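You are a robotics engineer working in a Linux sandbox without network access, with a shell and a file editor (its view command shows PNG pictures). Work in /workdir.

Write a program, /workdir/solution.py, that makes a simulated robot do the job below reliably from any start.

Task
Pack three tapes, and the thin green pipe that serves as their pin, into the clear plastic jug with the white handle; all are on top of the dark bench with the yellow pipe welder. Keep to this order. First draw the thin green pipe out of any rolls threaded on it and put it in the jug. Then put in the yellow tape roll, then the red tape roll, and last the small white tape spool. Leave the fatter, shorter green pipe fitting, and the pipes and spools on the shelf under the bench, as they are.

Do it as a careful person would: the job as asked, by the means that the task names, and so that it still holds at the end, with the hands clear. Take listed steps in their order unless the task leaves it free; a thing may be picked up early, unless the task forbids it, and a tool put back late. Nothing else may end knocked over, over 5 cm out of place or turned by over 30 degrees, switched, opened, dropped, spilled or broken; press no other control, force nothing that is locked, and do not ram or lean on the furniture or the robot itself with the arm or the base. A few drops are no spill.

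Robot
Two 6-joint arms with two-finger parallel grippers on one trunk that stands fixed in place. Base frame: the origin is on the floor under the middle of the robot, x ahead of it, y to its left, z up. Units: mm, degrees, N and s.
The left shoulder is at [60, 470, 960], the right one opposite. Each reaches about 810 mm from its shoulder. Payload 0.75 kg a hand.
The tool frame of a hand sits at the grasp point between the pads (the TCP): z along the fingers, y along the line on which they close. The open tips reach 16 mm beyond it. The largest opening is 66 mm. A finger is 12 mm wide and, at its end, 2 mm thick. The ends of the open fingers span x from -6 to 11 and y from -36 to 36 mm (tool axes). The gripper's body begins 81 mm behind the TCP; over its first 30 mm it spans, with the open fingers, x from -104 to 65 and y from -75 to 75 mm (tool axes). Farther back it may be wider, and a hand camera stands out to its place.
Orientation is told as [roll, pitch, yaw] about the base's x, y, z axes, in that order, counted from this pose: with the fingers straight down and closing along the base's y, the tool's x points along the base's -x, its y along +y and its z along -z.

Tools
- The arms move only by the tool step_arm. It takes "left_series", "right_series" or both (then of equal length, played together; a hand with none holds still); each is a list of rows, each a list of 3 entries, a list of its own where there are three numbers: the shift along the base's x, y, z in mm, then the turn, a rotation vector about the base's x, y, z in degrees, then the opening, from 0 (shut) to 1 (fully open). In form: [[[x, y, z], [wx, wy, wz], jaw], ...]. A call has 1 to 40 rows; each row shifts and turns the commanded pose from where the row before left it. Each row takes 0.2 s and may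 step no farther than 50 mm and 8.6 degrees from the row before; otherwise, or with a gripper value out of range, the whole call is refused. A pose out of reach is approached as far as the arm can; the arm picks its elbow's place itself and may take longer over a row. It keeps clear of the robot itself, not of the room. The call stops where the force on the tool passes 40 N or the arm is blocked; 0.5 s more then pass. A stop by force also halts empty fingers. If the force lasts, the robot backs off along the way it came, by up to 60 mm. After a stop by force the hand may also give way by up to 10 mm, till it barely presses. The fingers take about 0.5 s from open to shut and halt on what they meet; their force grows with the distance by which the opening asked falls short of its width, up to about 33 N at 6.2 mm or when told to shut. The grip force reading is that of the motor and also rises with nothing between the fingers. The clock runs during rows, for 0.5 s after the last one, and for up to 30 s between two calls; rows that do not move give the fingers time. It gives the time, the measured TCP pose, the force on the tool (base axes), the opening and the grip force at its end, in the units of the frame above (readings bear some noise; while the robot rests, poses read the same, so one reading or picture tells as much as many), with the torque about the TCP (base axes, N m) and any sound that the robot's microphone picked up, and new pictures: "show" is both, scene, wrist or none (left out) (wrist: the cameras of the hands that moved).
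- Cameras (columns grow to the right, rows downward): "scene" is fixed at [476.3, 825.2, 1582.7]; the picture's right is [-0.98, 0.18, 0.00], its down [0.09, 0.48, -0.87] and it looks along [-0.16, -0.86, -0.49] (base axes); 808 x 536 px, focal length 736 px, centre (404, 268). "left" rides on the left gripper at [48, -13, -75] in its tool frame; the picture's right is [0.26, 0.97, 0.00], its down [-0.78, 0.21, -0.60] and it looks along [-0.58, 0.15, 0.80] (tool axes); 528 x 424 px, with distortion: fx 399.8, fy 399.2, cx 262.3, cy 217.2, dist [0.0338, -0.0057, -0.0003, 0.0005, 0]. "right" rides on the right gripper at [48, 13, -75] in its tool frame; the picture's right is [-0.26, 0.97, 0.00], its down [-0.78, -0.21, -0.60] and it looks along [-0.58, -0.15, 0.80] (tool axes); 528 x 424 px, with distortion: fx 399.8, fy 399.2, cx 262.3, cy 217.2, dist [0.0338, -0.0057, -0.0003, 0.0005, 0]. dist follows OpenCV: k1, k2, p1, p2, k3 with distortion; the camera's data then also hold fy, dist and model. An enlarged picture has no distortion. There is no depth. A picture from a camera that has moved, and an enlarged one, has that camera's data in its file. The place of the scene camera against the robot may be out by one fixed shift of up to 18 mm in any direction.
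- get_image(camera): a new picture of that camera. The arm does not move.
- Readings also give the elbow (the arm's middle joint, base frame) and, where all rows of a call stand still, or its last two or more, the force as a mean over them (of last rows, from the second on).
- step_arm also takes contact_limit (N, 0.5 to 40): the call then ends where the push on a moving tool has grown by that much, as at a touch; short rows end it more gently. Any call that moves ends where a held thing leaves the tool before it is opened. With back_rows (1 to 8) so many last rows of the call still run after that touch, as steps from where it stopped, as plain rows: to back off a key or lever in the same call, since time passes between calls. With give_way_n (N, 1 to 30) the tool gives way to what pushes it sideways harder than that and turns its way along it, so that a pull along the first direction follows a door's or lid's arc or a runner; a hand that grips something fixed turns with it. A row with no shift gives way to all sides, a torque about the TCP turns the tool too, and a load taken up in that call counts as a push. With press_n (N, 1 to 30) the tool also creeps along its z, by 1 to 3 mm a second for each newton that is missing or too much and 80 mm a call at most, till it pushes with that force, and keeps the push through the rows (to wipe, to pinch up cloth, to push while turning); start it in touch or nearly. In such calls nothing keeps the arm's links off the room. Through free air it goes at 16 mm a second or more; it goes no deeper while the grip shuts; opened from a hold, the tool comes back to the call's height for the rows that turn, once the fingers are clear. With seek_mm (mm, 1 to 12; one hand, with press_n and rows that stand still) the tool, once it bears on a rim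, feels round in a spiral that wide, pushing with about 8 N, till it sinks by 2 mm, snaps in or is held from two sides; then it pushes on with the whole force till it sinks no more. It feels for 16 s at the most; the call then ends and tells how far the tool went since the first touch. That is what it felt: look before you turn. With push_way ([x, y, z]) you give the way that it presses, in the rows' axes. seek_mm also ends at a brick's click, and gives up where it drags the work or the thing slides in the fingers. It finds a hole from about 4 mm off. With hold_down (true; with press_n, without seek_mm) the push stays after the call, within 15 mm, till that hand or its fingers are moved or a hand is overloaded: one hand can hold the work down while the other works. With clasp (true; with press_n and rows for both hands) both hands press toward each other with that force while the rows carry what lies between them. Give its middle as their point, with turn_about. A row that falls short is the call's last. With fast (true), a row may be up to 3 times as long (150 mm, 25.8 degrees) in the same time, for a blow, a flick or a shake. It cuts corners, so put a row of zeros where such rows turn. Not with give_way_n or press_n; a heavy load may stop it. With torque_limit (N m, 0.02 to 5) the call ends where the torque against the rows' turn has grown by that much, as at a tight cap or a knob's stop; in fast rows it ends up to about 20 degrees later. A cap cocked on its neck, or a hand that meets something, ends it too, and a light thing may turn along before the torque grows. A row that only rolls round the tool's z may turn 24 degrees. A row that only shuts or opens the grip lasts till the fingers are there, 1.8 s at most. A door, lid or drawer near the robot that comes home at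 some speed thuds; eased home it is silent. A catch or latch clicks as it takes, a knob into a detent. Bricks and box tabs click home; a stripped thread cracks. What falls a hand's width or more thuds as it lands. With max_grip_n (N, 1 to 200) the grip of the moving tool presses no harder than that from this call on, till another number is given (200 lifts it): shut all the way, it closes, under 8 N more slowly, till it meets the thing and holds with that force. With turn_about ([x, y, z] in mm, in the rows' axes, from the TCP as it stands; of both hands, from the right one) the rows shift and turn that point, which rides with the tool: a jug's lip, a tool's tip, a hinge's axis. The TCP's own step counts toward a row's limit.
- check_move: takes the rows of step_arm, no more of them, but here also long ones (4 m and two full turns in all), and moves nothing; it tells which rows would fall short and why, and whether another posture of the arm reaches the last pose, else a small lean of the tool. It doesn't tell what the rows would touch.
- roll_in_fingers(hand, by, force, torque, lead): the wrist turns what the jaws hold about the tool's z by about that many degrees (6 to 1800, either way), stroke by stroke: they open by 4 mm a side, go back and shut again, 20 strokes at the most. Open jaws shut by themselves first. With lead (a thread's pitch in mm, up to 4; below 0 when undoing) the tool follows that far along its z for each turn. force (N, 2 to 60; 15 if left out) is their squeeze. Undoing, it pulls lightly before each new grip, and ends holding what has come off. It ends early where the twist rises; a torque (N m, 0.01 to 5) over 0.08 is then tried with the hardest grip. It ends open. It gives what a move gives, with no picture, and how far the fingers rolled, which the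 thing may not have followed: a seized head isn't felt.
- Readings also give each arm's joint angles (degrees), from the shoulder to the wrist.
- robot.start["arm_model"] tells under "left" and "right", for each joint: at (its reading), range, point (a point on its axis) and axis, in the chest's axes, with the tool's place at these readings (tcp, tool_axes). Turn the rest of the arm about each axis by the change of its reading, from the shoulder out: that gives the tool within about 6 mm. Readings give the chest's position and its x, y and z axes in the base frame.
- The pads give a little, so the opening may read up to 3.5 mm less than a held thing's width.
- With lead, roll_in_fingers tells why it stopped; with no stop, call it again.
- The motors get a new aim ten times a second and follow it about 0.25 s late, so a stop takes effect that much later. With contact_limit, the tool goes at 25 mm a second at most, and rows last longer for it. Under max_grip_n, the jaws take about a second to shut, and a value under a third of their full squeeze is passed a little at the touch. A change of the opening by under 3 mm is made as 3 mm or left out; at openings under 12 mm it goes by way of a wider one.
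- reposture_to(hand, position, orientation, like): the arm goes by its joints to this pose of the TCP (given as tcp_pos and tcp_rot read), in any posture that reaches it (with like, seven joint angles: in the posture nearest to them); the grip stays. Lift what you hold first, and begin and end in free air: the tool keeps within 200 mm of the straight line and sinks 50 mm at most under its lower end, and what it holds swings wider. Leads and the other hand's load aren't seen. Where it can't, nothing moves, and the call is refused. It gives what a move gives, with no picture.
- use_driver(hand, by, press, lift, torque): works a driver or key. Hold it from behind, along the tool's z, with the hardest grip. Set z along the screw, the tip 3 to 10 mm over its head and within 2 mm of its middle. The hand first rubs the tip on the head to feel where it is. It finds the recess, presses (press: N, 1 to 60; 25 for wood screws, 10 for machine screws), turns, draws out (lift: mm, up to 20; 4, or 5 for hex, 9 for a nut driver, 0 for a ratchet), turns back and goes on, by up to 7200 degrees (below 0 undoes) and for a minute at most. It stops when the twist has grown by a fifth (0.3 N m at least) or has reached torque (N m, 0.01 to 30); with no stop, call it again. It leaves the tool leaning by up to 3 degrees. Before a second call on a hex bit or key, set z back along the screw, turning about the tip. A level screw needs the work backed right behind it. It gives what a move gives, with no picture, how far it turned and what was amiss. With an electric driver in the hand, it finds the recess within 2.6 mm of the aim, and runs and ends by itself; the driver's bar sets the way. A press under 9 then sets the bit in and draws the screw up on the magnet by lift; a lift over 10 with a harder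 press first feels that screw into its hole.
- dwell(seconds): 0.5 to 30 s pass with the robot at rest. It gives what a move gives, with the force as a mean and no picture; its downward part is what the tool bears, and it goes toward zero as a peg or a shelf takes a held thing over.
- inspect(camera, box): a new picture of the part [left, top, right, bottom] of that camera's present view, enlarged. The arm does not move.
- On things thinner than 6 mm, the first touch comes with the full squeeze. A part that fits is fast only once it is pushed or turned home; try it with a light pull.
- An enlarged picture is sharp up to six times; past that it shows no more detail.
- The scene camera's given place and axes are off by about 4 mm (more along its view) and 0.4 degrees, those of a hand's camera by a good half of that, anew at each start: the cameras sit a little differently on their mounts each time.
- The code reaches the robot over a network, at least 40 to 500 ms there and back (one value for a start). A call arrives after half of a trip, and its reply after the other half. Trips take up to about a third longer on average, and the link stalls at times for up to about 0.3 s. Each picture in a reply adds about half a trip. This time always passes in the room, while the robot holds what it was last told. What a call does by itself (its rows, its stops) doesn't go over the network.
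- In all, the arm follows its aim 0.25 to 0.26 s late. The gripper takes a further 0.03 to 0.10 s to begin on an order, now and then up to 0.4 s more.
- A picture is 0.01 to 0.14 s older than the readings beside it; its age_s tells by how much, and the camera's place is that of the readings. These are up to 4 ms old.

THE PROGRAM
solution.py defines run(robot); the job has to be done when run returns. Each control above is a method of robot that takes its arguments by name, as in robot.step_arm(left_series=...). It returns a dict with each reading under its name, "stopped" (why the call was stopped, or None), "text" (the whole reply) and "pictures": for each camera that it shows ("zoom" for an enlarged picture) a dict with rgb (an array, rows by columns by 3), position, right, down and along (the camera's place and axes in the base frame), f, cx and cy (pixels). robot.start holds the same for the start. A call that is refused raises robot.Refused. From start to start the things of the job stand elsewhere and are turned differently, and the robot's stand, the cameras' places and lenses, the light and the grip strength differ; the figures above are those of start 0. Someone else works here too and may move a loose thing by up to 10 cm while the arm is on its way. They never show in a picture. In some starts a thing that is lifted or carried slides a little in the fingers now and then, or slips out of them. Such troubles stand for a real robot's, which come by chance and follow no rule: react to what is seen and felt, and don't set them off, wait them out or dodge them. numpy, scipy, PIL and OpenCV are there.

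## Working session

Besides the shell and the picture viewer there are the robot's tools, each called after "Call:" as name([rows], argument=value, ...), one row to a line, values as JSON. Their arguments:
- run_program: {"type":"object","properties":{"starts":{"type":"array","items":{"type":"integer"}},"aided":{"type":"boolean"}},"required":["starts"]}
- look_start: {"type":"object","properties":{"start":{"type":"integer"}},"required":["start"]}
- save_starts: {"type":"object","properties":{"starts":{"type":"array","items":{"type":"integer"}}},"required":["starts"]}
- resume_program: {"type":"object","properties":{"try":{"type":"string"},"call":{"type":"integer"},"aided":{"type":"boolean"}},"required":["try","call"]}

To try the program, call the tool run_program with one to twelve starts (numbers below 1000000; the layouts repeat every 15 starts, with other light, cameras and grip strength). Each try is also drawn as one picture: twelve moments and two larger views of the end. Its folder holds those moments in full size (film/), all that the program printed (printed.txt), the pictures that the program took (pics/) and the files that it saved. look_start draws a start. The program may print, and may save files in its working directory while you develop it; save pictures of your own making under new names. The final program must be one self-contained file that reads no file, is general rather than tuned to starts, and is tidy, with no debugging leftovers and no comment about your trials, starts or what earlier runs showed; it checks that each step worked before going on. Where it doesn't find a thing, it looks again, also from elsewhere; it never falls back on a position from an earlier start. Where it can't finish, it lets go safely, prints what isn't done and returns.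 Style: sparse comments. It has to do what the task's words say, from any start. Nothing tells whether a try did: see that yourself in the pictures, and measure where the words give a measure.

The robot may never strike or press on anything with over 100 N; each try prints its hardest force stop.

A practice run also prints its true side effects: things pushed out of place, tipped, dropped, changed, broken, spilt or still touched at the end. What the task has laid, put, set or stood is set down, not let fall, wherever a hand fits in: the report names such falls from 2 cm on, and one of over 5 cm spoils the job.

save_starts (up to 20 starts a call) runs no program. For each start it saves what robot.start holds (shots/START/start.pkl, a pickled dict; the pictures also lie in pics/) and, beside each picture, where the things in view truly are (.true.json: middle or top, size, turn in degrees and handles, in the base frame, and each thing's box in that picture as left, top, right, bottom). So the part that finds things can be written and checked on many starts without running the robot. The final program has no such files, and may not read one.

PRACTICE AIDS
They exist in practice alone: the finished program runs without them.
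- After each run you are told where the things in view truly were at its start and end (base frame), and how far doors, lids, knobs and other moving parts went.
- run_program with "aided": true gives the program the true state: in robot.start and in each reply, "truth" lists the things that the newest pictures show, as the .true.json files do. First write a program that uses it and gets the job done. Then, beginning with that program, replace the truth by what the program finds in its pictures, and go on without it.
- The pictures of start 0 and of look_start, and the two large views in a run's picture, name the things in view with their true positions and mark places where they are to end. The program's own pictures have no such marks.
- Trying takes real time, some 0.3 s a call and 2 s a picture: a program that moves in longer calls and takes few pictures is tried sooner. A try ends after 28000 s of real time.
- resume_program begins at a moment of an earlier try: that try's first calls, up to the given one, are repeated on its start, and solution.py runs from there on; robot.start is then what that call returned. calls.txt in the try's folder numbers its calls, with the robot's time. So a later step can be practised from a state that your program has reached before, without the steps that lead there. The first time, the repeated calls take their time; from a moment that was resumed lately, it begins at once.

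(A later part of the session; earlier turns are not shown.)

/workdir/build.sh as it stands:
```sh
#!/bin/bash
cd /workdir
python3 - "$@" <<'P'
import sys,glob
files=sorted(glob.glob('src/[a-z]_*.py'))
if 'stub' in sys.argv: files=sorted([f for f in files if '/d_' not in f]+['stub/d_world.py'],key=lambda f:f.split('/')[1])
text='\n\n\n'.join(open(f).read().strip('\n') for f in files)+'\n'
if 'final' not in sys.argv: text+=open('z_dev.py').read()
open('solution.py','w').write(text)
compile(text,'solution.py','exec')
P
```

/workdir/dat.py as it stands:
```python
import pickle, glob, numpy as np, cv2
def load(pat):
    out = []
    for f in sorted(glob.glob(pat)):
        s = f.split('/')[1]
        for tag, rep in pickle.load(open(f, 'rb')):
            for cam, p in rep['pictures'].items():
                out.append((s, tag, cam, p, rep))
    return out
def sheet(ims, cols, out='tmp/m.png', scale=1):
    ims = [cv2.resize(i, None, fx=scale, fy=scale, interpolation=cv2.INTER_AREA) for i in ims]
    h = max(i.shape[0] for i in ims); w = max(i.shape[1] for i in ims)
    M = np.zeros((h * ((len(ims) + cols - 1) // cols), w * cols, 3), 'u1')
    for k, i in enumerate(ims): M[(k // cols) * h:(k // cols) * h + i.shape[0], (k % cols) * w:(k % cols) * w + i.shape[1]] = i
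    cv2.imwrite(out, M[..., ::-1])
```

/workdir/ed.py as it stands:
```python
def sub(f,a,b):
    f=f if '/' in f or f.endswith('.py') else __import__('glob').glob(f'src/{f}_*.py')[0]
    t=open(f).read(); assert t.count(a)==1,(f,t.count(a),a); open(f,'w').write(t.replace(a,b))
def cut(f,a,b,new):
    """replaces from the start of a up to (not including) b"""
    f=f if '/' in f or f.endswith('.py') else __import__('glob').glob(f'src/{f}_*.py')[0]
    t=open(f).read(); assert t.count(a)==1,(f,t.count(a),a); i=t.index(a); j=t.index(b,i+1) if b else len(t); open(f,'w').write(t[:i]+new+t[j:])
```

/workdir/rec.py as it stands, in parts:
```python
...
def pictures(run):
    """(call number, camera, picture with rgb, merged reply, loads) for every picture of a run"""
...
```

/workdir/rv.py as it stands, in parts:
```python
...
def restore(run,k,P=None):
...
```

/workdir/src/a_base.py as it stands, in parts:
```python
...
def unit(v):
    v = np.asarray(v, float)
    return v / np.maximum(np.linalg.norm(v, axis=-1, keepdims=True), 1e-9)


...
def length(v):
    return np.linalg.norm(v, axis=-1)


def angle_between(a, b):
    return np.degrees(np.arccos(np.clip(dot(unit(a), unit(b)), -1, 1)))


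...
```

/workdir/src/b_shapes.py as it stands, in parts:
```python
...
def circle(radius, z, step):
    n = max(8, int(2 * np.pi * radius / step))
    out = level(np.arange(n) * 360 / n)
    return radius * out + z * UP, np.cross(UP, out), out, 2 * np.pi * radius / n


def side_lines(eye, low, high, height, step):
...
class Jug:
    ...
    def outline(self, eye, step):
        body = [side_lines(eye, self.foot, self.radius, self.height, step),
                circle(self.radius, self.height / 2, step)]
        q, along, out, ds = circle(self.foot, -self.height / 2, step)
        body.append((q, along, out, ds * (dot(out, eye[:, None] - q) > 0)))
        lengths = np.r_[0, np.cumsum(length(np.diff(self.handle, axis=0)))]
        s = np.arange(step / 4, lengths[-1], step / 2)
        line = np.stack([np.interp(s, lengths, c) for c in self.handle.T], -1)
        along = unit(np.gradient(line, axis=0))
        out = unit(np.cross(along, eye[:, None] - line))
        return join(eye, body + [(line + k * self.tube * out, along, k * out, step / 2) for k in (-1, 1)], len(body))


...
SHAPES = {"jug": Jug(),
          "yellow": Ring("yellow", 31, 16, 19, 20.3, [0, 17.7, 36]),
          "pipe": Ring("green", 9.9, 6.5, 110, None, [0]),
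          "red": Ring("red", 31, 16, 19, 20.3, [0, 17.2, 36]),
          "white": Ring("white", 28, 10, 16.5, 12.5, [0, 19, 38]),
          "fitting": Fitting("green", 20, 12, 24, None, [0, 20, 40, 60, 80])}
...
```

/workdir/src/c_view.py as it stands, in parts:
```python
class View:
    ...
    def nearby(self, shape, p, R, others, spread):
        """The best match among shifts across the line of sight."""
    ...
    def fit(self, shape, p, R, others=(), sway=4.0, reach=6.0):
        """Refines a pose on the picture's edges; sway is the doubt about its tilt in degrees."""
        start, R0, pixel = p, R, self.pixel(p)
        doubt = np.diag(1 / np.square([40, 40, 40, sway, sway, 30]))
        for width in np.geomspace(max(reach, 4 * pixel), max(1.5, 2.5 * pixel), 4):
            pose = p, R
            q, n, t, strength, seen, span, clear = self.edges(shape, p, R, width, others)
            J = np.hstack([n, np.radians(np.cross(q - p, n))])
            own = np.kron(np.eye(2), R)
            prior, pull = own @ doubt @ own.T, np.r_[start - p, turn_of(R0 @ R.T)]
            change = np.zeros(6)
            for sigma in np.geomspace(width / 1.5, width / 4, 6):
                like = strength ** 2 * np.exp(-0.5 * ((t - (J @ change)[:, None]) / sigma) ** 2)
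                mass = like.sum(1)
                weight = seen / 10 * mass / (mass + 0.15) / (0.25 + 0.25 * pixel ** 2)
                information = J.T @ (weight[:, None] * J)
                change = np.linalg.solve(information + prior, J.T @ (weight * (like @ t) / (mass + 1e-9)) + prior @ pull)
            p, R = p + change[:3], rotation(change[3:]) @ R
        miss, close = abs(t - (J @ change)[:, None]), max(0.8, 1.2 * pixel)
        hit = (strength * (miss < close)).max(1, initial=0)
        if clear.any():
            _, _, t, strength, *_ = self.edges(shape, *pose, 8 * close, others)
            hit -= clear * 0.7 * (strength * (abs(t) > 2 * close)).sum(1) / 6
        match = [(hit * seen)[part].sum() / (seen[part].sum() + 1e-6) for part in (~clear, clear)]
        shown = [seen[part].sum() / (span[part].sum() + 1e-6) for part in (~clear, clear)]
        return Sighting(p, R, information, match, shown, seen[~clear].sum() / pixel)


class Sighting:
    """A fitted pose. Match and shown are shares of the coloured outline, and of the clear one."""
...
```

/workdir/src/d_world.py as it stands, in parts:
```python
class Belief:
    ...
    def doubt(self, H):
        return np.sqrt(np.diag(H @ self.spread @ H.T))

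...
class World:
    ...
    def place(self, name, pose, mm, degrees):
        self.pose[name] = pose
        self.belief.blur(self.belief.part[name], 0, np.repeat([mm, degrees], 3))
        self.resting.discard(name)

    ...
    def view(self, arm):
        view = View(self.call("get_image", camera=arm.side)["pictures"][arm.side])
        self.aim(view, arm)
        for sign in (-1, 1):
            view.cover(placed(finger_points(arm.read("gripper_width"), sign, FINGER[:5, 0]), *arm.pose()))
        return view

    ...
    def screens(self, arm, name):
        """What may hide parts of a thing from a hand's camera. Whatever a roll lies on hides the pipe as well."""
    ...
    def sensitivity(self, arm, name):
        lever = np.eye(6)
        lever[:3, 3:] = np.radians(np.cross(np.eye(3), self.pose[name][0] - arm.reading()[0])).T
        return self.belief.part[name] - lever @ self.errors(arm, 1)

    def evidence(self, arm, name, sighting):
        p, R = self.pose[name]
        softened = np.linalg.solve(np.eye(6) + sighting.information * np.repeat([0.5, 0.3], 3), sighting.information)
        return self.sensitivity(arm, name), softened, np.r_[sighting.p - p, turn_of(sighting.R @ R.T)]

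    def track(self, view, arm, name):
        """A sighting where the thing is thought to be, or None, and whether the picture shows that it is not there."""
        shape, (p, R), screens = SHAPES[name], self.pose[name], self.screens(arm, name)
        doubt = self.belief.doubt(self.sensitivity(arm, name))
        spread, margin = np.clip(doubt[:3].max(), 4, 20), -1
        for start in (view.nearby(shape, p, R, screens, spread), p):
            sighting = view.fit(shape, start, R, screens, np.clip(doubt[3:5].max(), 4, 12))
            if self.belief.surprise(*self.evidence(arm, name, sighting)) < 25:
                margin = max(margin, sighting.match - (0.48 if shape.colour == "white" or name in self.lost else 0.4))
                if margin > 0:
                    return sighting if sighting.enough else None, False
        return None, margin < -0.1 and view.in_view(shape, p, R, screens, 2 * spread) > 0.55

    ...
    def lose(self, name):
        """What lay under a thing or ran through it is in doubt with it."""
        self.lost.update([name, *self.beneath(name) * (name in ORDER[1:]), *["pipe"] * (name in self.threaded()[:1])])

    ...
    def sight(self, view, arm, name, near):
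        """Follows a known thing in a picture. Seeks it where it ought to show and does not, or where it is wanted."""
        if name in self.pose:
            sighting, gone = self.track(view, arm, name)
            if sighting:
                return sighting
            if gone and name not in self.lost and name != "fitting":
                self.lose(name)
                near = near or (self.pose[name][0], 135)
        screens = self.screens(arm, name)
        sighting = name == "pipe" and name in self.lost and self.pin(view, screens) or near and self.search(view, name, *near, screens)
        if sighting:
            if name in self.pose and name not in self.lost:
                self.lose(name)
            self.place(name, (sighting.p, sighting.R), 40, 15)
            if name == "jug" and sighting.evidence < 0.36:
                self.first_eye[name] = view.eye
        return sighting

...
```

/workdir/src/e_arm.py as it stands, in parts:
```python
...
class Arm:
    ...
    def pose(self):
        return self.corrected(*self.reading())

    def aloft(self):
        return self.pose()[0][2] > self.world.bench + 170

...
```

View /workdir/tmp/m.png

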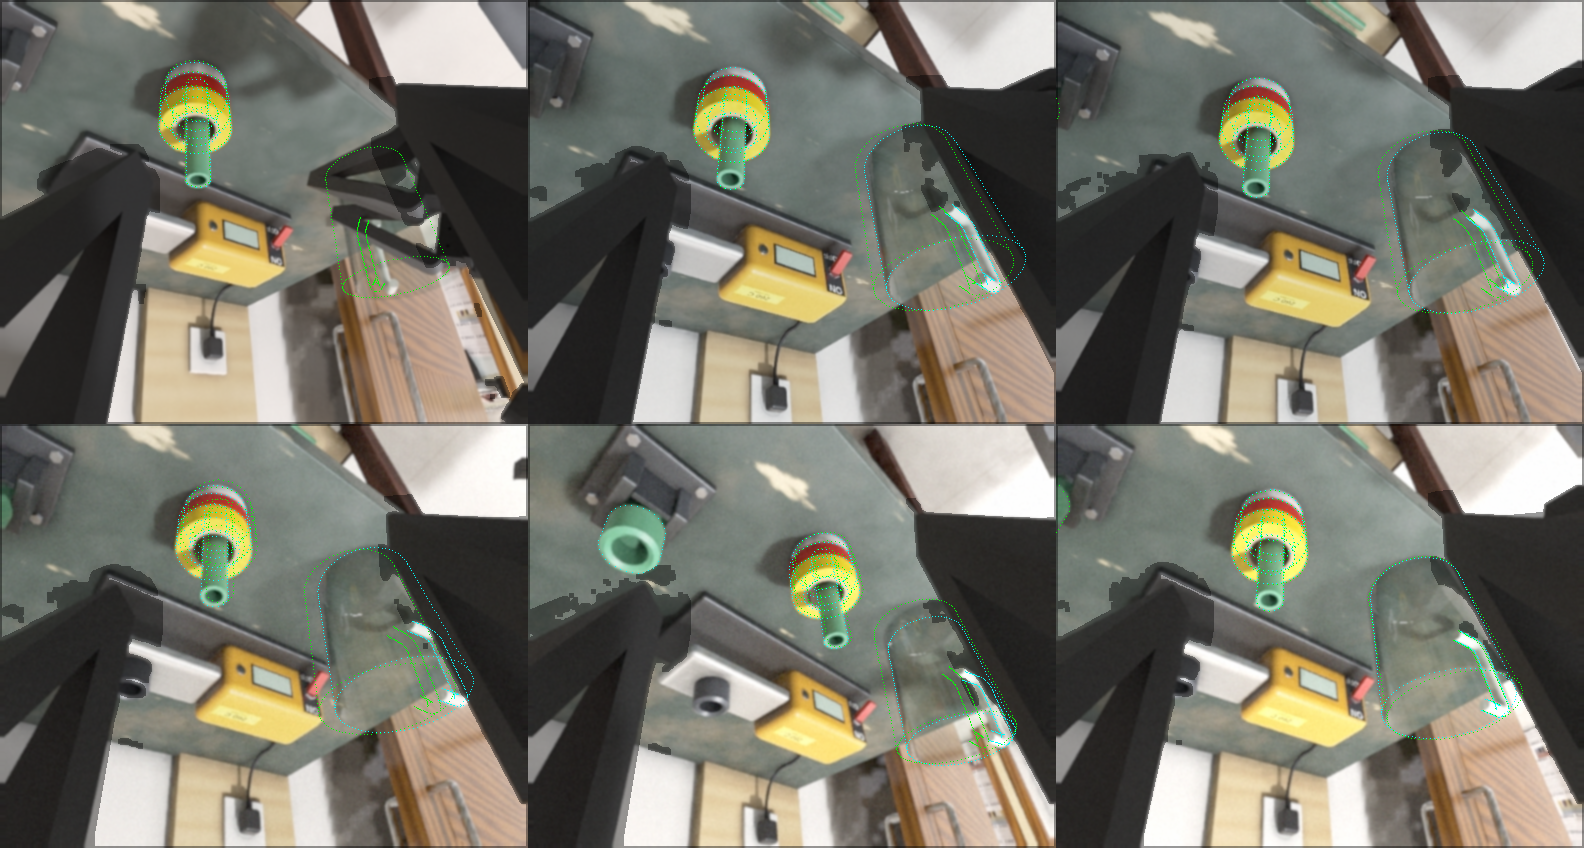

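```bash
cd /workdir && cat rec.py | head -30; cat > tmp/cal.py <<'P'
import sys; sys.path.insert(0,'/workdir')
from rv import *
AX={0:(448,76),1:(367,124),2:(457,44),3:(404,58),4:(439,-77),5:(439,30),6:(353,17),7:(474,140),8:(372,37),9:(365,95),12:(405,170),13:(457,-33)}
for run in sorted(glob.glob('runs/014*')):
    P=pictures(run); L=pickle.load(open(run+'/looks.pkl','rb')); done=[]
    for k in sorted(L):
        if not any(x[0]==k for x in P) or k>70: continue
        w,cam,wanted,T=restore(run,k,P); arm=w.arms[cam]
        if not {'jug','yellow'}<=set(w.pose) or w.packed or not arm.aloft() or 'jug' not in T or 'yellow' not in T: continue
        if any(length(arm.pose()[0]-d)<25 for d in done): continue
        v=w.view(arm); S={}
        for n in ('jug','yellow'):
            sc=w.screens(arm,n); p,R=w.pose[n]
            S[n]=max([v.fit(SHAPES[n],v.nearby(SHAPES[n],p,R,sc,s),R,sc,6) for s in (5,10)],key=lambda s:s.evidence)
        j,y=S['jug'],S['yellow']
        if min(j.match,y.match)<0.55 or min(j.shown,y.shown)<0.5: continue
        done.append(arm.pose()[0])
        true=T['jug'][0]-T['yellow'][0]; d=j.p-y.p
        def sig(s):
            C=np.linalg.inv(s.information+np.diag([0,0,0,0,0,1e-2])+1e-6*np.eye(6)); r=unit(s.p-v.eye); return np.sqrt(r@C[:3,:3]@r),np.sqrt(C[3,3]+C[4,4])
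        print(run[-2:],k,cam[0],'range %.0f %.0f'%(length(j.p-v.eye),length(y.p-v.eye)),'dist err %.1f'%(length(d)-length(true)),'dz along jug %.1f yel %.1f'%(d@j.R[:,2]-true[2],d@y.R[:,2]-true[2]),'angle %.1f'%angle_between(j.R[:,2],y.R[:,2]),'claim j %.1f %.1f y %.1f %.1f'%(*sig(j),*sig(y)),'m %.2f %.2f s %.2f %.2f'%(j.match,y.match,j.shown,y.shown),flush=True)
P
python3 tmp/cal.py
```

```text
import glob,pickle,json,sys,time,os,cv2,numpy as np
def pictures(run):
    """(call number, camera, picture with rgb, merged reply, loads) for every picture of a run"""
    C=pickle.load(open(f'{run}/calls.pkl','rb')); files=sorted(glob.glob(f'{run}/pics/*.png')); m={}; out=[]
    first={os.path.basename(f)[4:-4]:f for f in files if os.path.basename(f).startswith('000')}
    rest=[f for f in files if not os.path.basename(f).startswith('000')]
    for k,c in enumerate(C):
        m={**m,**c[2]}
        for cam,pic in c[2].get('pictures',{}).items():
            if k and not rest: break
            f=first[cam] if k==0 else rest.pop(0)
            assert f.endswith(cam+'.png'),(f,cam,k)
            out.append((k,c[1].get('camera',cam),{**pic,'rgb':cv2.imread(f)[...,::-1].copy()},m,c[4],c[3]))
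    return out
def truth(rep):
    from scipy.spatial.transform import Rotation as Ro
    o={}
    for t in rep.get('truth',[]):
        c=np.array(t['centre'],float); yaw=t.get('yaw',0); R=Ro.from_euler('z',yaw,degrees=True).as_matrix(); tilt=t.get('tilt',0)
        if t['name']=='plastic jug': o['jug']=(c-22*R[:,0],R,tilt)
        if t['name']=='short water pipe': o['pipe']=(c,R,tilt)
        if t['name']=='insulating tape': o['red' if 'yellow' in o else 'yellow']=(c+[0,0,.4],R,tilt)
        if t['name']=='thread tape': o['white']=(c,R,tilt)
        if t['name']=='pipe socket fitting': o['fitting']=(c,R,tilt)
    if 'red' not in o: o.pop('yellow',None)
    return o
30 9 r range 440 333 dist err 2.2 dz along jug -6.6 yel -2.4 angle 1.1 claim j 1.4 0.3 y 1.8 2.0 m 0.68 0.90 s 0.81 0.87
31 60 r range 452 347 dist err 5.9 dz along jug -6.3 yel -3.0 angle 1.2 claim j 3.1 0.4 y 2.3 1.9 m 0.75 0.90 s 0.75 0.81
33 17 r range 413 349 dist err 3.2 dz along jug -2.4 yel -0.0 angle 0.7 claim j 1.4 0.3 y 2.0 1.9 m 0.62 0.90 s 0.71 0.87
33 21 l range 372 501 dist err -26.7 dz along jug -14.8 yel -28.5 angle 4.6 claim j 0.6 0.3 y 13.0 2.5 m 0.79 0.69 s 1.00 0.65
38 15 l range 372 508 dist err -5.8 dz along jug 0.8 yel -6.7 angle 2.5 claim j 0.7 0.2 y 5.4 2.0 m 0.75 0.73 s 1.00 0.77
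38 45 r range 421 350 dist err 4.7 dz along jug -5.8 yel -4.4 angle 0.4 claim j 1.1 0.3 y 2.0 1.9 m 0.58 0.89 s 0.76 0.90
39 25 r range 449 325 dist err 6.6 dz along jug -3.2 yel -1.8 angle 0.3 claim j 1.4 0.3 y 2.0 1.6 m 0.69 0.98 s 0.82 0.86
43 8 r range 367 345 dist err 1.4 dz along jug -3.2 yel -3.9 angle 1.0 claim j 0.7 0.3 y 1.9 1.9 m 0.65 0.91 s 1.00 0.87
43 10 r range 369 367 dist err 0.8 dz along jug -4.9 yel -2.8 angle 1.1 claim j 0.7 0.2 y 2.3 2.1 m 0.70 0.81 s 1.00 0.86
43 12 r range 405 379 dist err 1.4 dz along jug -3.4 yel -3.5 angle 0.8 claim j 2.2 0.4 y 2.7 2.1 m 0.65 0.77 s 0.73 0.87
43 14 r range 379 363 dist err 0.3 dz along jug -3.1 yel -2.3 angle 0.6 claim j 2.6 0.5 y 2.2 2.0 m 0.62 0.87 s 0.72 0.87
43 16 r range 374 388 dist err 0.2 dz along jug -5.1 yel -5.4 angle 0.3 claim j 0.7 0.2 y 3.5 2.7 m 0.64 0.72 s 1.00 0.75
43 25 r range 385 374 dist err 0.4 dz along jug -2.0 yel -1.5 angle 0.4 claim j 1.9 0.4 y 3.1 1.8 m 0.62 0.71 s 0.69 0.86
43 32 r range 376 368 dist err -0.3 dz along jug -8.1 yel -7.0 angle 0.8 claim j 3.1 0.6 y 2.3 2.1 m 0.57 0.85 s 0.65 0.87
43 36 r range 423 379 dist err 1.9 dz along jug -4.3 yel -3.2 angle 0.8 claim j 1.3 0.3 y 2.7 2.1 m 0.74 0.75 s 0.80 0.89
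43 42 r range 409 375 dist err 2.0 dz along jug -6.7 yel -6.0 angle 0.8 claim j 1.6 0.3 y 2.3 2.3 m 0.66 0.81 s 0.78 0.87
```

```bash
cd /workdir && python3 - <<'P'
from ed import *
sub('c','''        return Sighting(p, R, information, match, shown, seen[~clear].sum() / pixel)''','''        noise = np.diag(np.repeat([0.4 + pixel ** 2, 0.5], 3))
        noise[:3, :3] += np.outer(p - self.eye, p - self.eye) / 80 ** 2
        return Sighting(p, R, np.linalg.solve(np.eye(6) + information @ noise, information), match, shown, seen[~clear].sum() / pixel)''')
sub('d','''        softened = np.linalg.solve(np.eye(6) + sighting.information * np.repeat([0.5, 0.3], 3), sighting.information)
        return self.sensitivity(arm, name), softened,''','''        return self.sensitivity(arm, name), sighting.information,''')
sub('b','''        body = [side_lines(eye, self.foot, self.radius, self.height, step),
                circle(self.radius, self.height / 2, step)]
        q, along, out, ds = circle(self.foot, -self.height / 2, step)''','''        foot, rim = self.foot - self.wall / 2, self.radius - self.wall / 2
        body = [side_lines(eye, foot, rim, self.height, step), circle(rim, self.height / 2, step)]
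        q, along, out, ds = circle(foot, -self.height / 2, step)''')
sub('d','''            if name in self.pose and name not in self.lost:
                self.lose(name)
            self.place(name, (sighting.p, sighting.R), 40, 15)
            if name == "jug" and sighting.evidence < 0.36:
                self.first_eye[name] = view.eye
''','''            if name in self.pose and name not in self.lost:
                self.lose(name)
            if name == "jug" and sighting.evidence < 0.36 and length(sighting.p - self.home.get(name, 0)) > 30:
                self.first_eye[name] = view.eye
            self.place(name, (sighting.p, sighting.R), 40, 15)
''')
sub('d','np.clip(doubt[:3].max(), 4, 20), -1','np.clip(doubt[:3].max(), 8 if name == "jug" else 4, 20), -1')
P
./build.sh; python3 tmp/cal.py | cut -c1-130
```

```text
30 9 r range 441 333 dist err 1.9 dz along jug -6.3 yel -2.8 angle 1.0 claim j 5.8 1.1 y 4.6 2.2 m 0.67 0.90 s 0.82 0.87
31 60 r range 450 347 dist err 4.3 dz along jug -6.6 yel -2.4 angle 1.2 claim j 6.5 1.1 y 5.0 2.2 m 0.75 0.90 s 0.75 0.81
33 17 r range 409 349 dist err 2.2 dz along jug 1.4 yel 1.8 angle 0.7 claim j 5.4 1.1 y 4.9 2.2 m 0.58 0.90 s 0.72 0.87
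33 21 l range 370 501 dist err -25.7 dz along jug -12.5 yel -27.3 angle 4.9 claim j 4.8 1.0 y 14.5 2.7 m 0.79 0.69 s 1.00 0.65
38 15 l range 369 508 dist err -4.3 dz along jug 2.0 yel -5.0 angle 2.4 claim j 4.8 1.0 y 8.4 2.3 m 0.71 0.73 s 1.00 0.77
39 25 r range 447 325 dist err 4.8 dz along jug -3.4 yel -1.2 angle 0.5 claim j 5.9 1.1 y 4.6 1.9 m 0.69 0.98 s 0.82 0.86
43 8 r range 363 345 dist err 0.4 dz along jug -2.3 yel -1.8 angle 1.0 claim j 4.7 1.0 y 4.8 2.2 m 0.63 0.91 s 1.00 0.87
43 10 r range 365 367 dist err -0.1 dz along jug -2.8 yel -0.4 angle 1.3 claim j 4.8 1.0 y 5.3 2.3 m 0.69 0.81 s 1.00 0.86
43 12 r range 404 379 dist err 0.3 dz along jug -3.4 yel -3.1 angle 0.7 claim j 5.6 1.1 y 5.6 2.3 m 0.66 0.77 s 0.73 0.87
43 14 r range 376 363 dist err -1.0 dz along jug -1.8 yel -0.5 angle 0.7 claim j 5.5 1.1 y 5.2 2.3 m 0.63 0.87 s 0.72 0.87
43 16 r range 371 388 dist err 0.3 dz along jug -3.4 yel -3.4 angle 0.5 claim j 4.8 1.0 y 6.1 2.9 m 0.64 0.72 s 1.00 0.75
43 25 r range 383 374 dist err -0.8 dz along jug -1.6 yel -0.9 angle 0.5 claim j 5.3 1.1 y 5.7 2.0 m 0.62 0.71 s 0.70 0.86
43 32 r range 363 368 dist err -0.0 dz along jug -1.8 yel 1.9 angle 1.9 claim j 5.6 1.1 y 5.3 2.3 m 0.58 0.85 s 0.64 0.87
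43 36 r range 418 379 dist err -0.9 dz along jug -2.6 yel -0.9 angle 1.2 claim j 5.5 1.1 y 5.6 2.3 m 0.73 0.75 s 0.80 0.89
43 42 r range 408 375 dist err 0.7 dz along jug -6.5 yel -5.7 angle 0.9 claim j 5.5 1.1 y 5.3 2.6 m 0.69 0.81 s 0.78 0.87
```

Call:
run_program(starts=[31,32,43,40,41,44,34,35], aided=true)

```text
start 31: the program ran to its end; ended at 201 s after 161 calls; force stops 0; side effects: none; picture: runs/015_start31/film.png
truly, at the start (base frame, mm): short water pipe middle [388.0, -140.0, 915.0], turned -90.0 degrees; plastic jug middle [382.0, 140.0, 935.0], turned 48.0 degrees; insulating tape middle [390.0, -140.0, 904.0], turned 90.0 degrees; insulating tape middle [390.0, -140.0, 885.0], turned 90.0 degrees; thread tape middle [388.0, -140.0, 868.0], turned 90.0 degrees; pipe socket fitting middle [438.0, -300.0, 908.0], turned -90.0 degrees; plumbing rag middle [362.0, -499.0, 869.0], its own corners [[361.0, -448.0, 861.0], [358.0, -454.0, 862.0], [337.0, -464.0, 861.0], [325.0, -457.0, 861.0]], 28% lying open; pipe welder middle [558.0, -50.0, 906.0], turned -90.0 degrees
truly, at the end (base frame, mm): short water pipe middle [407.0, 122.0, 919.0], turned -122.0 degrees; plastic jug middle [382.0, 141.0, 935.0], turned 48.0 degrees; insulating tape middle [344.0, 127.0, 895.0], turned 84.0 degrees; insulating tape middle [377.0, 113.0, 894.0], turned 105.0 degrees; thread tape middle [383.0, 148.0, 940.0], turned 106.0 degrees; pipe welder switch middle [500.0, 75.0, 903.0], turned to -0.0 degrees (shut 0.0, open 50.0); pipe welder middle [558.0, -50.0, 906.0], turned -90.0 degrees; pipe welder cord middle [697.0, 156.0, 877.0]
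truly, parts that move: pipe welder switch turns from 0 (shut) to 50 (open) degrees: -0 at the start, -0 to -0 on the way, -0 at the end; tile wedges drawer slides from 0 (shut) to 179 (open) mm: 0 at the start, 0 to 0 on the way, 0 at the end; hose seals drawer slides from 0 (shut) to 179 (open) mm: 0 at the start, 0 to 0 on the way, 0 at the end

start 32: the program ran to its end; ended at 322 s after 239 calls; force stops 2, the hardest at 40 N; side effects: none; picture: runs/015_start32/film.png
truly, at the start (base frame, mm): short water pipe middle [439.0, -140.0, 915.0], turned -90.0 degrees; plastic jug middle [436.0, 54.0, 935.0], turned 156.0 degrees; insulating tape middle [440.0, -140.0, 904.0], turned 90.0 degrees; insulating tape middle [440.0, -140.0, 885.0], turned 90.0 degrees; thread tape middle [438.0, -140.0, 868.0], turned 90.0 degrees; pipe socket fitting middle [488.0, -300.0, 908.0], turned -90.0 degrees
truly, at the end (base frame, mm): short water pipe middle [482.0, 52.0, 915.0], turned -47.0 degrees; plastic jug middle [436.0, 54.0, 935.0], turned 155.0 degrees; insulating tape middle [430.0, 57.0, 896.0], turned 63.0 degrees; insulating tape middle [453.0, 27.0, 894.0], turned 66.0 degrees; thread tape middle [449.0, 41.0, 929.0], turned 45.0 degrees; pipe welder switch middle [550.0, 75.0, 903.0], turned to -0.0 degrees (shut 0.0, open 50.0); pipe welder middle [608.0, -50.0, 906.0], turned -90.0 degrees; pipe welder cord middle [747.0, 156.0, 877.0]; pipe socket fitting middle [488.0, -300.0, 908.0], turned -90.0 degrees; hose seals drawer middle [733.0, -100.0, 1400.0], slid to 0.0 (shut 0.0, open 179.0)
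truly, parts that move: pipe welder switch turns from 0 (shut) to 50 (open) degrees: -0 at the start, -0 to -0 on the way, -0 at the end; test pump lever turns from 0 (shut) to 26 (open) degrees: -0 at the start, -0 to -0 on the way, -0 at the end; hose seals drawer slides from 0 (shut) to 179 (open) mm: 0 at the start, 0 to 0 on the way, 0 at the end

start 43: the program ran to its end; ended at 237 s after 197 calls; force stops 0; side effects: none; picture: runs/015_start43/film.png
truly, at the start (base frame, mm): short water pipe middle [488.0, -140.0, 915.0], turned -90.0 degrees; plastic jug middle [479.0, -31.0, 935.0], turned 5.0 degrees; insulating tape middle [490.0, -140.0, 904.0], turned 90.0 degrees; insulating tape middle [490.0, -140.0, 885.0], turned 90.0 degrees; thread tape middle [488.0, -140.0, 868.0], turned 90.0 degrees; pipe socket fitting middle [538.0, -300.0, 908.0], turned -90.0 degrees
truly, at the end (base frame, mm): short water pipe middle [471.0, -14.0, 912.0], turned -117.0 degrees; plastic jug middle [480.0, -31.0, 935.0], turned 5.0 degrees; insulating tape middle [439.0, -23.0, 894.0], turned 80.0 degrees; insulating tape middle [461.0, -52.0, 894.0], turned 99.0 degrees; thread tape middle [478.0, -50.0, 922.0], turned 86.0 degrees; pipe welder switch middle [600.0, 75.0, 903.0], turned to -0.0 degrees (shut 0.0, open 50.0); pipe welder middle [658.0, -50.0, 906.0], turned -90.0 degrees; pipe socket fitting middle [538.0, -300.0, 908.0], turned -90.0 degrees; plumbing rag middle [462.0, -499.0, 869.0], its own corners [[461.0, -448.0, 861.0], [458.0, -454.0, 862.0], [437.0, -464.0, 861.0], [425.0, -457.0, 861.0]], 28% lying open; pipe welder cord middle [797.0, 156.0, 877.0]
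truly, parts that move: pipe welder switch turns from 0 (shut) to 50 (open) degrees: -0 at the start, -0 to -0 on the way, -0 at the end; hose seals drawer slides from 0 (shut) to 179 (open) mm: 0 at the start, 0 to 0 on the way, 0 at the end

start 40: the program ran to its end; ended at 359 s after 240 calls; force stops 0; side effects: none; picture: runs/015_start40/film.png
truly, at the start (base frame, mm): short water pipe middle [338.0, -140.0, 915.0], turned -90.0 degrees; plastic jug middle [319.0, 196.0, 935.0], turned 94.0 degrees; insulating tape middle [340.0, -140.0, 904.0], turned 90.0 degrees; insulating tape middle [340.0, -140.0, 885.0], turned 90.0 degrees; thread tape middle [338.0, -140.0, 868.0], turned 90.0 degrees; pipe socket fitting middle [388.0, -300.0, 908.0], turned -90.0 degrees; hose seals drawer middle [633.0, -100.0, 1400.0], slid to 0.0 (shut 0.0, open 179.0); pipe welder middle [508.0, -50.0, 906.0], turned -90.0 degrees; tile wedges drawer middle [633.0, -300.0, 1400.0], slid to 0.0 (shut 0.0, open 179.0); pipe welder switch middle [450.0, 75.0, 903.0], turned to -0.0 degrees (shut 0.0, open 50.0); hot clips drawer middle [633.0, -100.0, 1485.0], slid to 0.0 (shut 0.0, open 179.0)
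truly, at the end (base frame, mm): short water pipe middle [318.0, 176.0, 903.0], turned -14.0 degrees; plastic jug middle [318.0, 196.0, 935.0], turned 94.0 degrees; insulating tape middle [337.0, 193.0, 895.0], turned 101.0 degrees; insulating tape middle [300.0, 155.0, 894.0], turned 138.0 degrees; thread tape middle [341.0, 153.0, 921.0], turned 140.0 degrees; pipe welder switch middle [450.0, 75.0, 903.0], turned to -0.0 degrees (shut 0.0, open 50.0); pipe welder middle [508.0, -50.0, 906.0], turned -90.0 degrees
truly, parts that move: hose seals drawer slides from 0 (shut) to 179 (open) mm: 0 at the start, 0 to 0 on the way, 0 at the end; tile wedges drawer slides from 0 (shut) to 179 (open) mm: 0 at the start, 0 to 0 on the way, 0 at the end; pipe welder switch turns from 0 (shut) to 50 (open) degrees: -0 at the start, -0 to -0 on the way, -0 at the end; hot clips drawer slides from 0 (shut) to 179 (open) mm: 0 at the start, 0 to 0 on the way, 0 at the end; cold clips drawer slides from 0 (shut) to 179 (open) mm: 0 at the start, 0 to 0 on the way, 0 at the end; test pump lever turns from 0 (shut) to 26 (open) degrees: -0 at the start, -0 to -0 on the way, -0 at the end; test pump valve turns from 0 (shut) to 90 (open) degrees: 0 at the start, 0 to 0 on the way, 0 at the end

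start 41: the program ran to its end; ended at 196 s after 158 calls; force stops 0; side effects: none; picture: runs/015_start41/film.png
truly, at the start (base frame, mm): short water pipe middle [388.0, -190.0, 915.0], turned -90.0 degrees; plastic jug middle [405.0, 96.0, 935.0], turned -77.0 degrees; insulating tape middle [390.0, -190.0, 904.0], turned 90.0 degrees; insulating tape middle [390.0, -190.0, 885.0], turned 90.0 degrees; thread tape middle [388.0, -190.0, 868.0], turned 90.0 degrees; pipe socket fitting middle [438.0, -350.0, 908.0], turned -90.0 degrees; plumbing rag middle [362.0, -549.0, 869.0], its own corners [[361.0, -498.0, 861.0], [358.0, -504.0, 862.0], [337.0, -514.0, 861.0], [325.0, -507.0, 861.0]], 28% lying open; tile wedges drawer middle [683.0, -350.0, 1400.0], slid to 0.0 (shut 0.0, open 179.0)
truly, at the end (base frame, mm): short water pipe middle [386.0, 154.0, 920.0], turned -135.0 degrees; plastic jug middle [405.0, 96.0, 935.0], turned -77.0 degrees; insulating tape middle [411.0, 111.0, 873.0], turned -2.0 degrees; insulating tape middle [386.0, 134.0, 913.0], turned 31.0 degrees; thread tape middle [406.0, 96.0, 891.0], turned -111.0 degrees; pipe welder switch middle [500.0, 25.0, 903.0], turned to -0.0 degrees (shut 0.0, open 50.0); pipe welder middle [558.0, -100.0, 906.0], turned -90.0 degrees; pipe socket fitting middle [438.0, -350.0, 908.0], turned -90.0 degrees
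truly, parts that move: tile wedges drawer slides from 0 (shut) to 179 (open) mm: 0 at the start, 0 to 0 on the way, 0 at the end; pipe welder switch turns from 0 (shut) to 50 (open) degrees: -0 at the start, -0 to -0 on the way, -0 at the end; hose seals drawer slides from 0 (shut) to 179 (open) mm: 0 at the start, 0 to 0 on the way, 0 at the end; hot clips drawer slides from 0 (shut) to 179 (open) mm: 0 at the start, 0 to 0 on the way, 0 at the end

start 44: the program ran to its end; ended at 318 s after 248 calls; force stops 3, the hardest at 40 N; side effects: nipple is still touched; picture: runs/015_start44/film.png
truly, at the start (base frame, mm): short water pipe middle [488.0, -140.0, 915.0], turned -90.0 degrees; plastic jug middle [467.0, 50.0, 935.0], turned 81.0 degrees; insulating tape middle [490.0, -140.0, 904.0], turned 90.0 degrees; insulating tape middle [490.0, -140.0, 885.0], turned 90.0 degrees; thread tape middle [488.0, -140.0, 868.0], turned 90.0 degrees; pipe socket fitting middle [538.0, -300.0, 908.0], turned -90.0 degrees
truly, at the end (base frame, mm): short water pipe middle [472.0, -182.0, 950.0], turned -86.0 degrees; plastic jug middle [469.0, 46.0, 935.0], turned 77.0 degrees; insulating tape middle [462.0, -176.0, 904.0], turned 93.0 degrees; insulating tape middle [466.0, -179.0, 885.0], turned 97.0 degrees; thread tape middle [464.0, -179.0, 868.0], turned 97.0 degrees; pipe socket fitting middle [538.0, -300.0, 908.0], turned -90.0 degrees; pipe welder middle [658.0, -50.0, 906.0], turned -90.0 degrees; pipe welder switch middle [600.0, 75.0, 903.0], turned to -0.0 degrees (shut 0.0, open 50.0)
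truly, parts that move: pipe welder switch turns from 0 (shut) to 50 (open) degrees: -0 at the start, -0 to -0 on the way, -0 at the end
Not packed: pipe, yellow, red, white (the pipe one could not be got into the jug).

start 34: the program ran to its end; ended at 416 s after 309 calls; force stops 2, the hardest at 40 N; side effects: none; picture: runs/015_start34/film.png
truly, at the start (base frame, mm): short water pipe middle [438.0, -190.0, 915.0], turned -90.0 degrees; plastic jug middle [437.0, -55.0, 935.0], turned 94.0 degrees; insulating tape middle [440.0, -190.0, 904.0], turned 90.0 degrees; insulating tape middle [440.0, -190.0, 885.0], turned 90.0 degrees; thread tape middle [438.0, -190.0, 868.0], turned 90.0 degrees; pipe socket fitting middle [488.0, -350.0, 908.0], turned -90.0 degrees
truly, at the end (base frame, mm): short water pipe middle [423.0, -111.0, 919.0], turned -21.0 degrees; plastic jug middle [438.0, -55.0, 935.0], turned 94.0 degrees; insulating tape middle [446.0, -62.0, 873.0], turned -105.0 degrees; insulating tape middle [455.0, -85.0, 892.0], turned 93.0 degrees; thread tape middle [434.0, -53.0, 905.0], turned 50.0 degrees; pipe welder switch middle [550.0, 25.0, 903.0], turned to -0.0 degrees (shut 0.0, open 50.0); pipe welder middle [608.0, -100.0, 906.0], turned -90.0 degrees; pipe socket fitting middle [488.0, -350.0, 908.0], turned -90.0 degrees; pipe welder cord middle [747.0, 106.0, 877.0]; plumbing rag middle [412.0, -549.0, 869.0], its own corners [[411.0, -498.0, 861.0], [408.0, -504.0, 862.0], [387.0, -514.0, 861.0], [375.0, -507.0, 861.0]], 28% lying open
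truly, parts that move: pipe welder switch turns from 0 (shut) to 50 (open) degrees: -0 at the start, -0 to -0 on the way, -0 at the end

start 35: the program ran to its end; ended at 705 s after 456 calls; force stops 5, the hardest at 40 N; side effects: none; picture: runs/015_start35/film.png
truly, at the start (base frame, mm): short water pipe middle [488.0, -140.0, 915.0], turned -90.0 degrees; plastic jug middle [461.0, 33.0, 935.0], turned 8.0 degrees; insulating tape middle [490.0, -140.0, 904.0], turned 90.0 degrees; insulating tape middle [490.0, -140.0, 885.0], turned 90.0 degrees; thread tape middle [488.0, -140.0, 868.0], turned 90.0 degrees; pipe socket fitting middle [538.0, -300.0, 908.0], turned -90.0 degrees
truly, at the end (base frame, mm): short water pipe middle [450.0, 32.0, 903.0], turned -95.0 degrees; plastic jug middle [470.0, 36.0, 935.0], turned 14.0 degrees; insulating tape middle [423.0, 22.0, 895.0], turned 119.0 degrees; insulating tape middle [472.0, 40.0, 894.0], turned 117.0 degrees; thread tape middle [475.0, 30.0, 931.0], turned 157.0 degrees; pipe welder switch middle [600.0, 75.0, 903.0], turned to -0.0 degrees (shut 0.0, open 50.0); pipe welder middle [658.0, -50.0, 906.0], turned -90.0 degrees; pipe socket fitting middle [538.0, -300.0, 908.0], turned -90.0 degrees; pipe welder cord middle [797.0, 156.0, 877.0]
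truly, parts that move: pipe welder switch turns from 0 (shut) to 50 (open) degrees: -0 at the start, -0 to -0 on the way, -0 at the end; hose seals drawer slides from 0 (shut) to 179 (open) mm: 0 at the start, 0 to 0 on the way, 0 at the end
```

```bash
cd /workdir && python3 sm.py 015 | cut -c1-260
```

```text
start31 find yellow@0 find jug@3 pull6 p+ R y+ R r+ R w+ cpu 28 calls 161
start32 find yellow@0 find jug@3 
    [41] pull the right arm was stopped: stopped in row 4 (left hand): the force on the tool passed its limit at 40 N (the readi pull6 
    [44] settle the right arm was stopped: stopped in row 4 (right hand): the force on the tool passed its limit at 40 N (the re 
    [45] draw_pipe the right arm was stopped: stopped in row 4 (left hand): the force on the tool passed its limit at 40 N (the  find jug@49 find yellow@54 find pipe@57 move_stack@59 pull3 p+ R y+ R r+ R w+ cpu 40 calls 239
start34 find yellow@0 find jug@3 move_stack@16 
    [86] bear the right arm was stopped: stopped in row 2 (right hand): the force on the tool passed its limit at 40 N (the read pull6 
    [88] draw_pipe the right arm was stopped: stopped in row 2 (right hand): the force on the tool passed its limit at 40 N (the find jug@92 find yellow@96 find pipe@99 
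    [136] bear the right arm was stopped: stopped in row 2 (right hand): the force on the tool passed its limit at 40 N (the read pull6 
    [139] draw_pipe the right arm was stopped: stopped in row 2 (right hand): the force on the tool passed its limit at 40 N (the find jug@144 find yellow@148 find pipe@150 pull7 p+ L y+ L r+ L w+ cpu 52 calls 309
start35 find yellow@0 find jug@3 move_stack@8 
    [65] bear the left arm was stopped: stopped in row 2 (left hand): the force on the tool passed its limit at 40 N (the readin pull4 
    [67] draw_pipe the left arm was stopped: stopped in row 2 (left hand): the force on the tool passed its limit at 40 N (the r find jug@71 find yellow@76 find pipe@80 
    [119] bear the left arm was stopped: stopped in row 2 (left hand): the force on the tool passed its limit at 40 N (the readin pull6 
    [121] draw_pipe the left arm was stopped: stopped in row 2 (left hand): the force on the tool passed its limit at 40 N (the r find jug@125 find yellow@129 find pipe@133 
    [172] bear the left arm was stopped: stopped in row 2 (left hand): the force on the tool passed its limit at 40 N (the readin pull4 
    [174] draw_pipe the left arm was stopped: stopped in row 2 (left hand): the force on the tool passed its limit at 40 N (the r find jug@178 find yellow@182 find pipe@186 
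    [225] bear the left arm was stopped: stopped in row 2 (left hand): the force on the tool passed its limit at 40 N (the readin pull6 
    [228] draw_pipe the left arm was stopped: stopped in row 2 (left hand): the force on the tool passed its limit at 40 N (the r find jug@233 find yellow@238 find pipe@241 
    [278] bear the left arm was stopped: stopped in row 2 (left hand): the force on the tool passed its limit at 40 N (the readin pull4 
    [280] draw_pipe the left arm was stopped: stopped in row 2 (left hand): the force on the tool passed its limit at 40 N (the r find jug@284 find yellow@288 find pipe@292 pull8 p+ R y+ R r+ R w+ cpu 77 calls 456
start40 find yellow@0 find jug@3 
    [30] watch the right hand finds no pose that is free and within reach 
    [31] watch the right hand finds no pose that is free and within reach 
    [45] check the jug one has been moved find jug@45 find yellow@49 find pipe@51 
    [59] check the jug one has been moved find jug@61 find yellow@66 find pipe@68 pull6 p+ R y+ L r+ L find jug@216 w? cpu 82 calls 240
start41 find yellow@0 find jug@3 pull6 p+ R y+ R r+ R w+ cpu 29 calls 158
start43 find yellow@0 find jug@3 move_stack@8 pull5 p+ L y+ L r+ L w+ cpu 36 calls 197
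start44 find yellow@0 find jug@3 move_stack@7 
    [47] approach the right hand finds no pose that is free and within reach find jug@50 find yellow@55 find pipe@58 
    [70] settle the left arm was stopped: stopped in row 4 (left hand): the force on the tool passed its limit at 40 N (the read find jug@72 find yellow@76 find pipe@78 
    [95] approach the right hand finds no pose that is free and within reach find jug@98 find yellow@104 find pipe@107 
    [147] bear the left arm was stopped: stopped in row 2 (left hand): the force on the tool passed its limit at 40 N (the readin pull4 
    [150] draw_pipe the left arm was stopped: stopped in row 2 (left hand): the force on the tool passed its limit at 40 N (the r find jug@155 find yellow@170 find pipe@173 
    [208] bear the left arm was stopped: stopped in row 2 (left hand): the force on the tool passed its limit at 40 N (the readin pull4 
    [212] draw_pipe the left arm was stopped: stopped in row 2 (left hand): the force on the tool passed its limit at 40 N (the r find jug@216 find yellow@221 find pipe@226 move_stack@228 
    [242] set_down the right hand finds no pose that is free and within reach 
    [243] set_down the right hand finds no pose that is free and within reach 
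    [244] set_down the right hand finds no pose that is free and within reach 
    [245] set_down the right hand finds no pose that is free and within reach 
    [246] set_down the right hand finds no pose that is free and within reach 
    [247] set_down the right hand finds no pose that is free and within reach 
    [248] set_down the right hand finds no pose that is free and within reach cpu 50 calls 248
```

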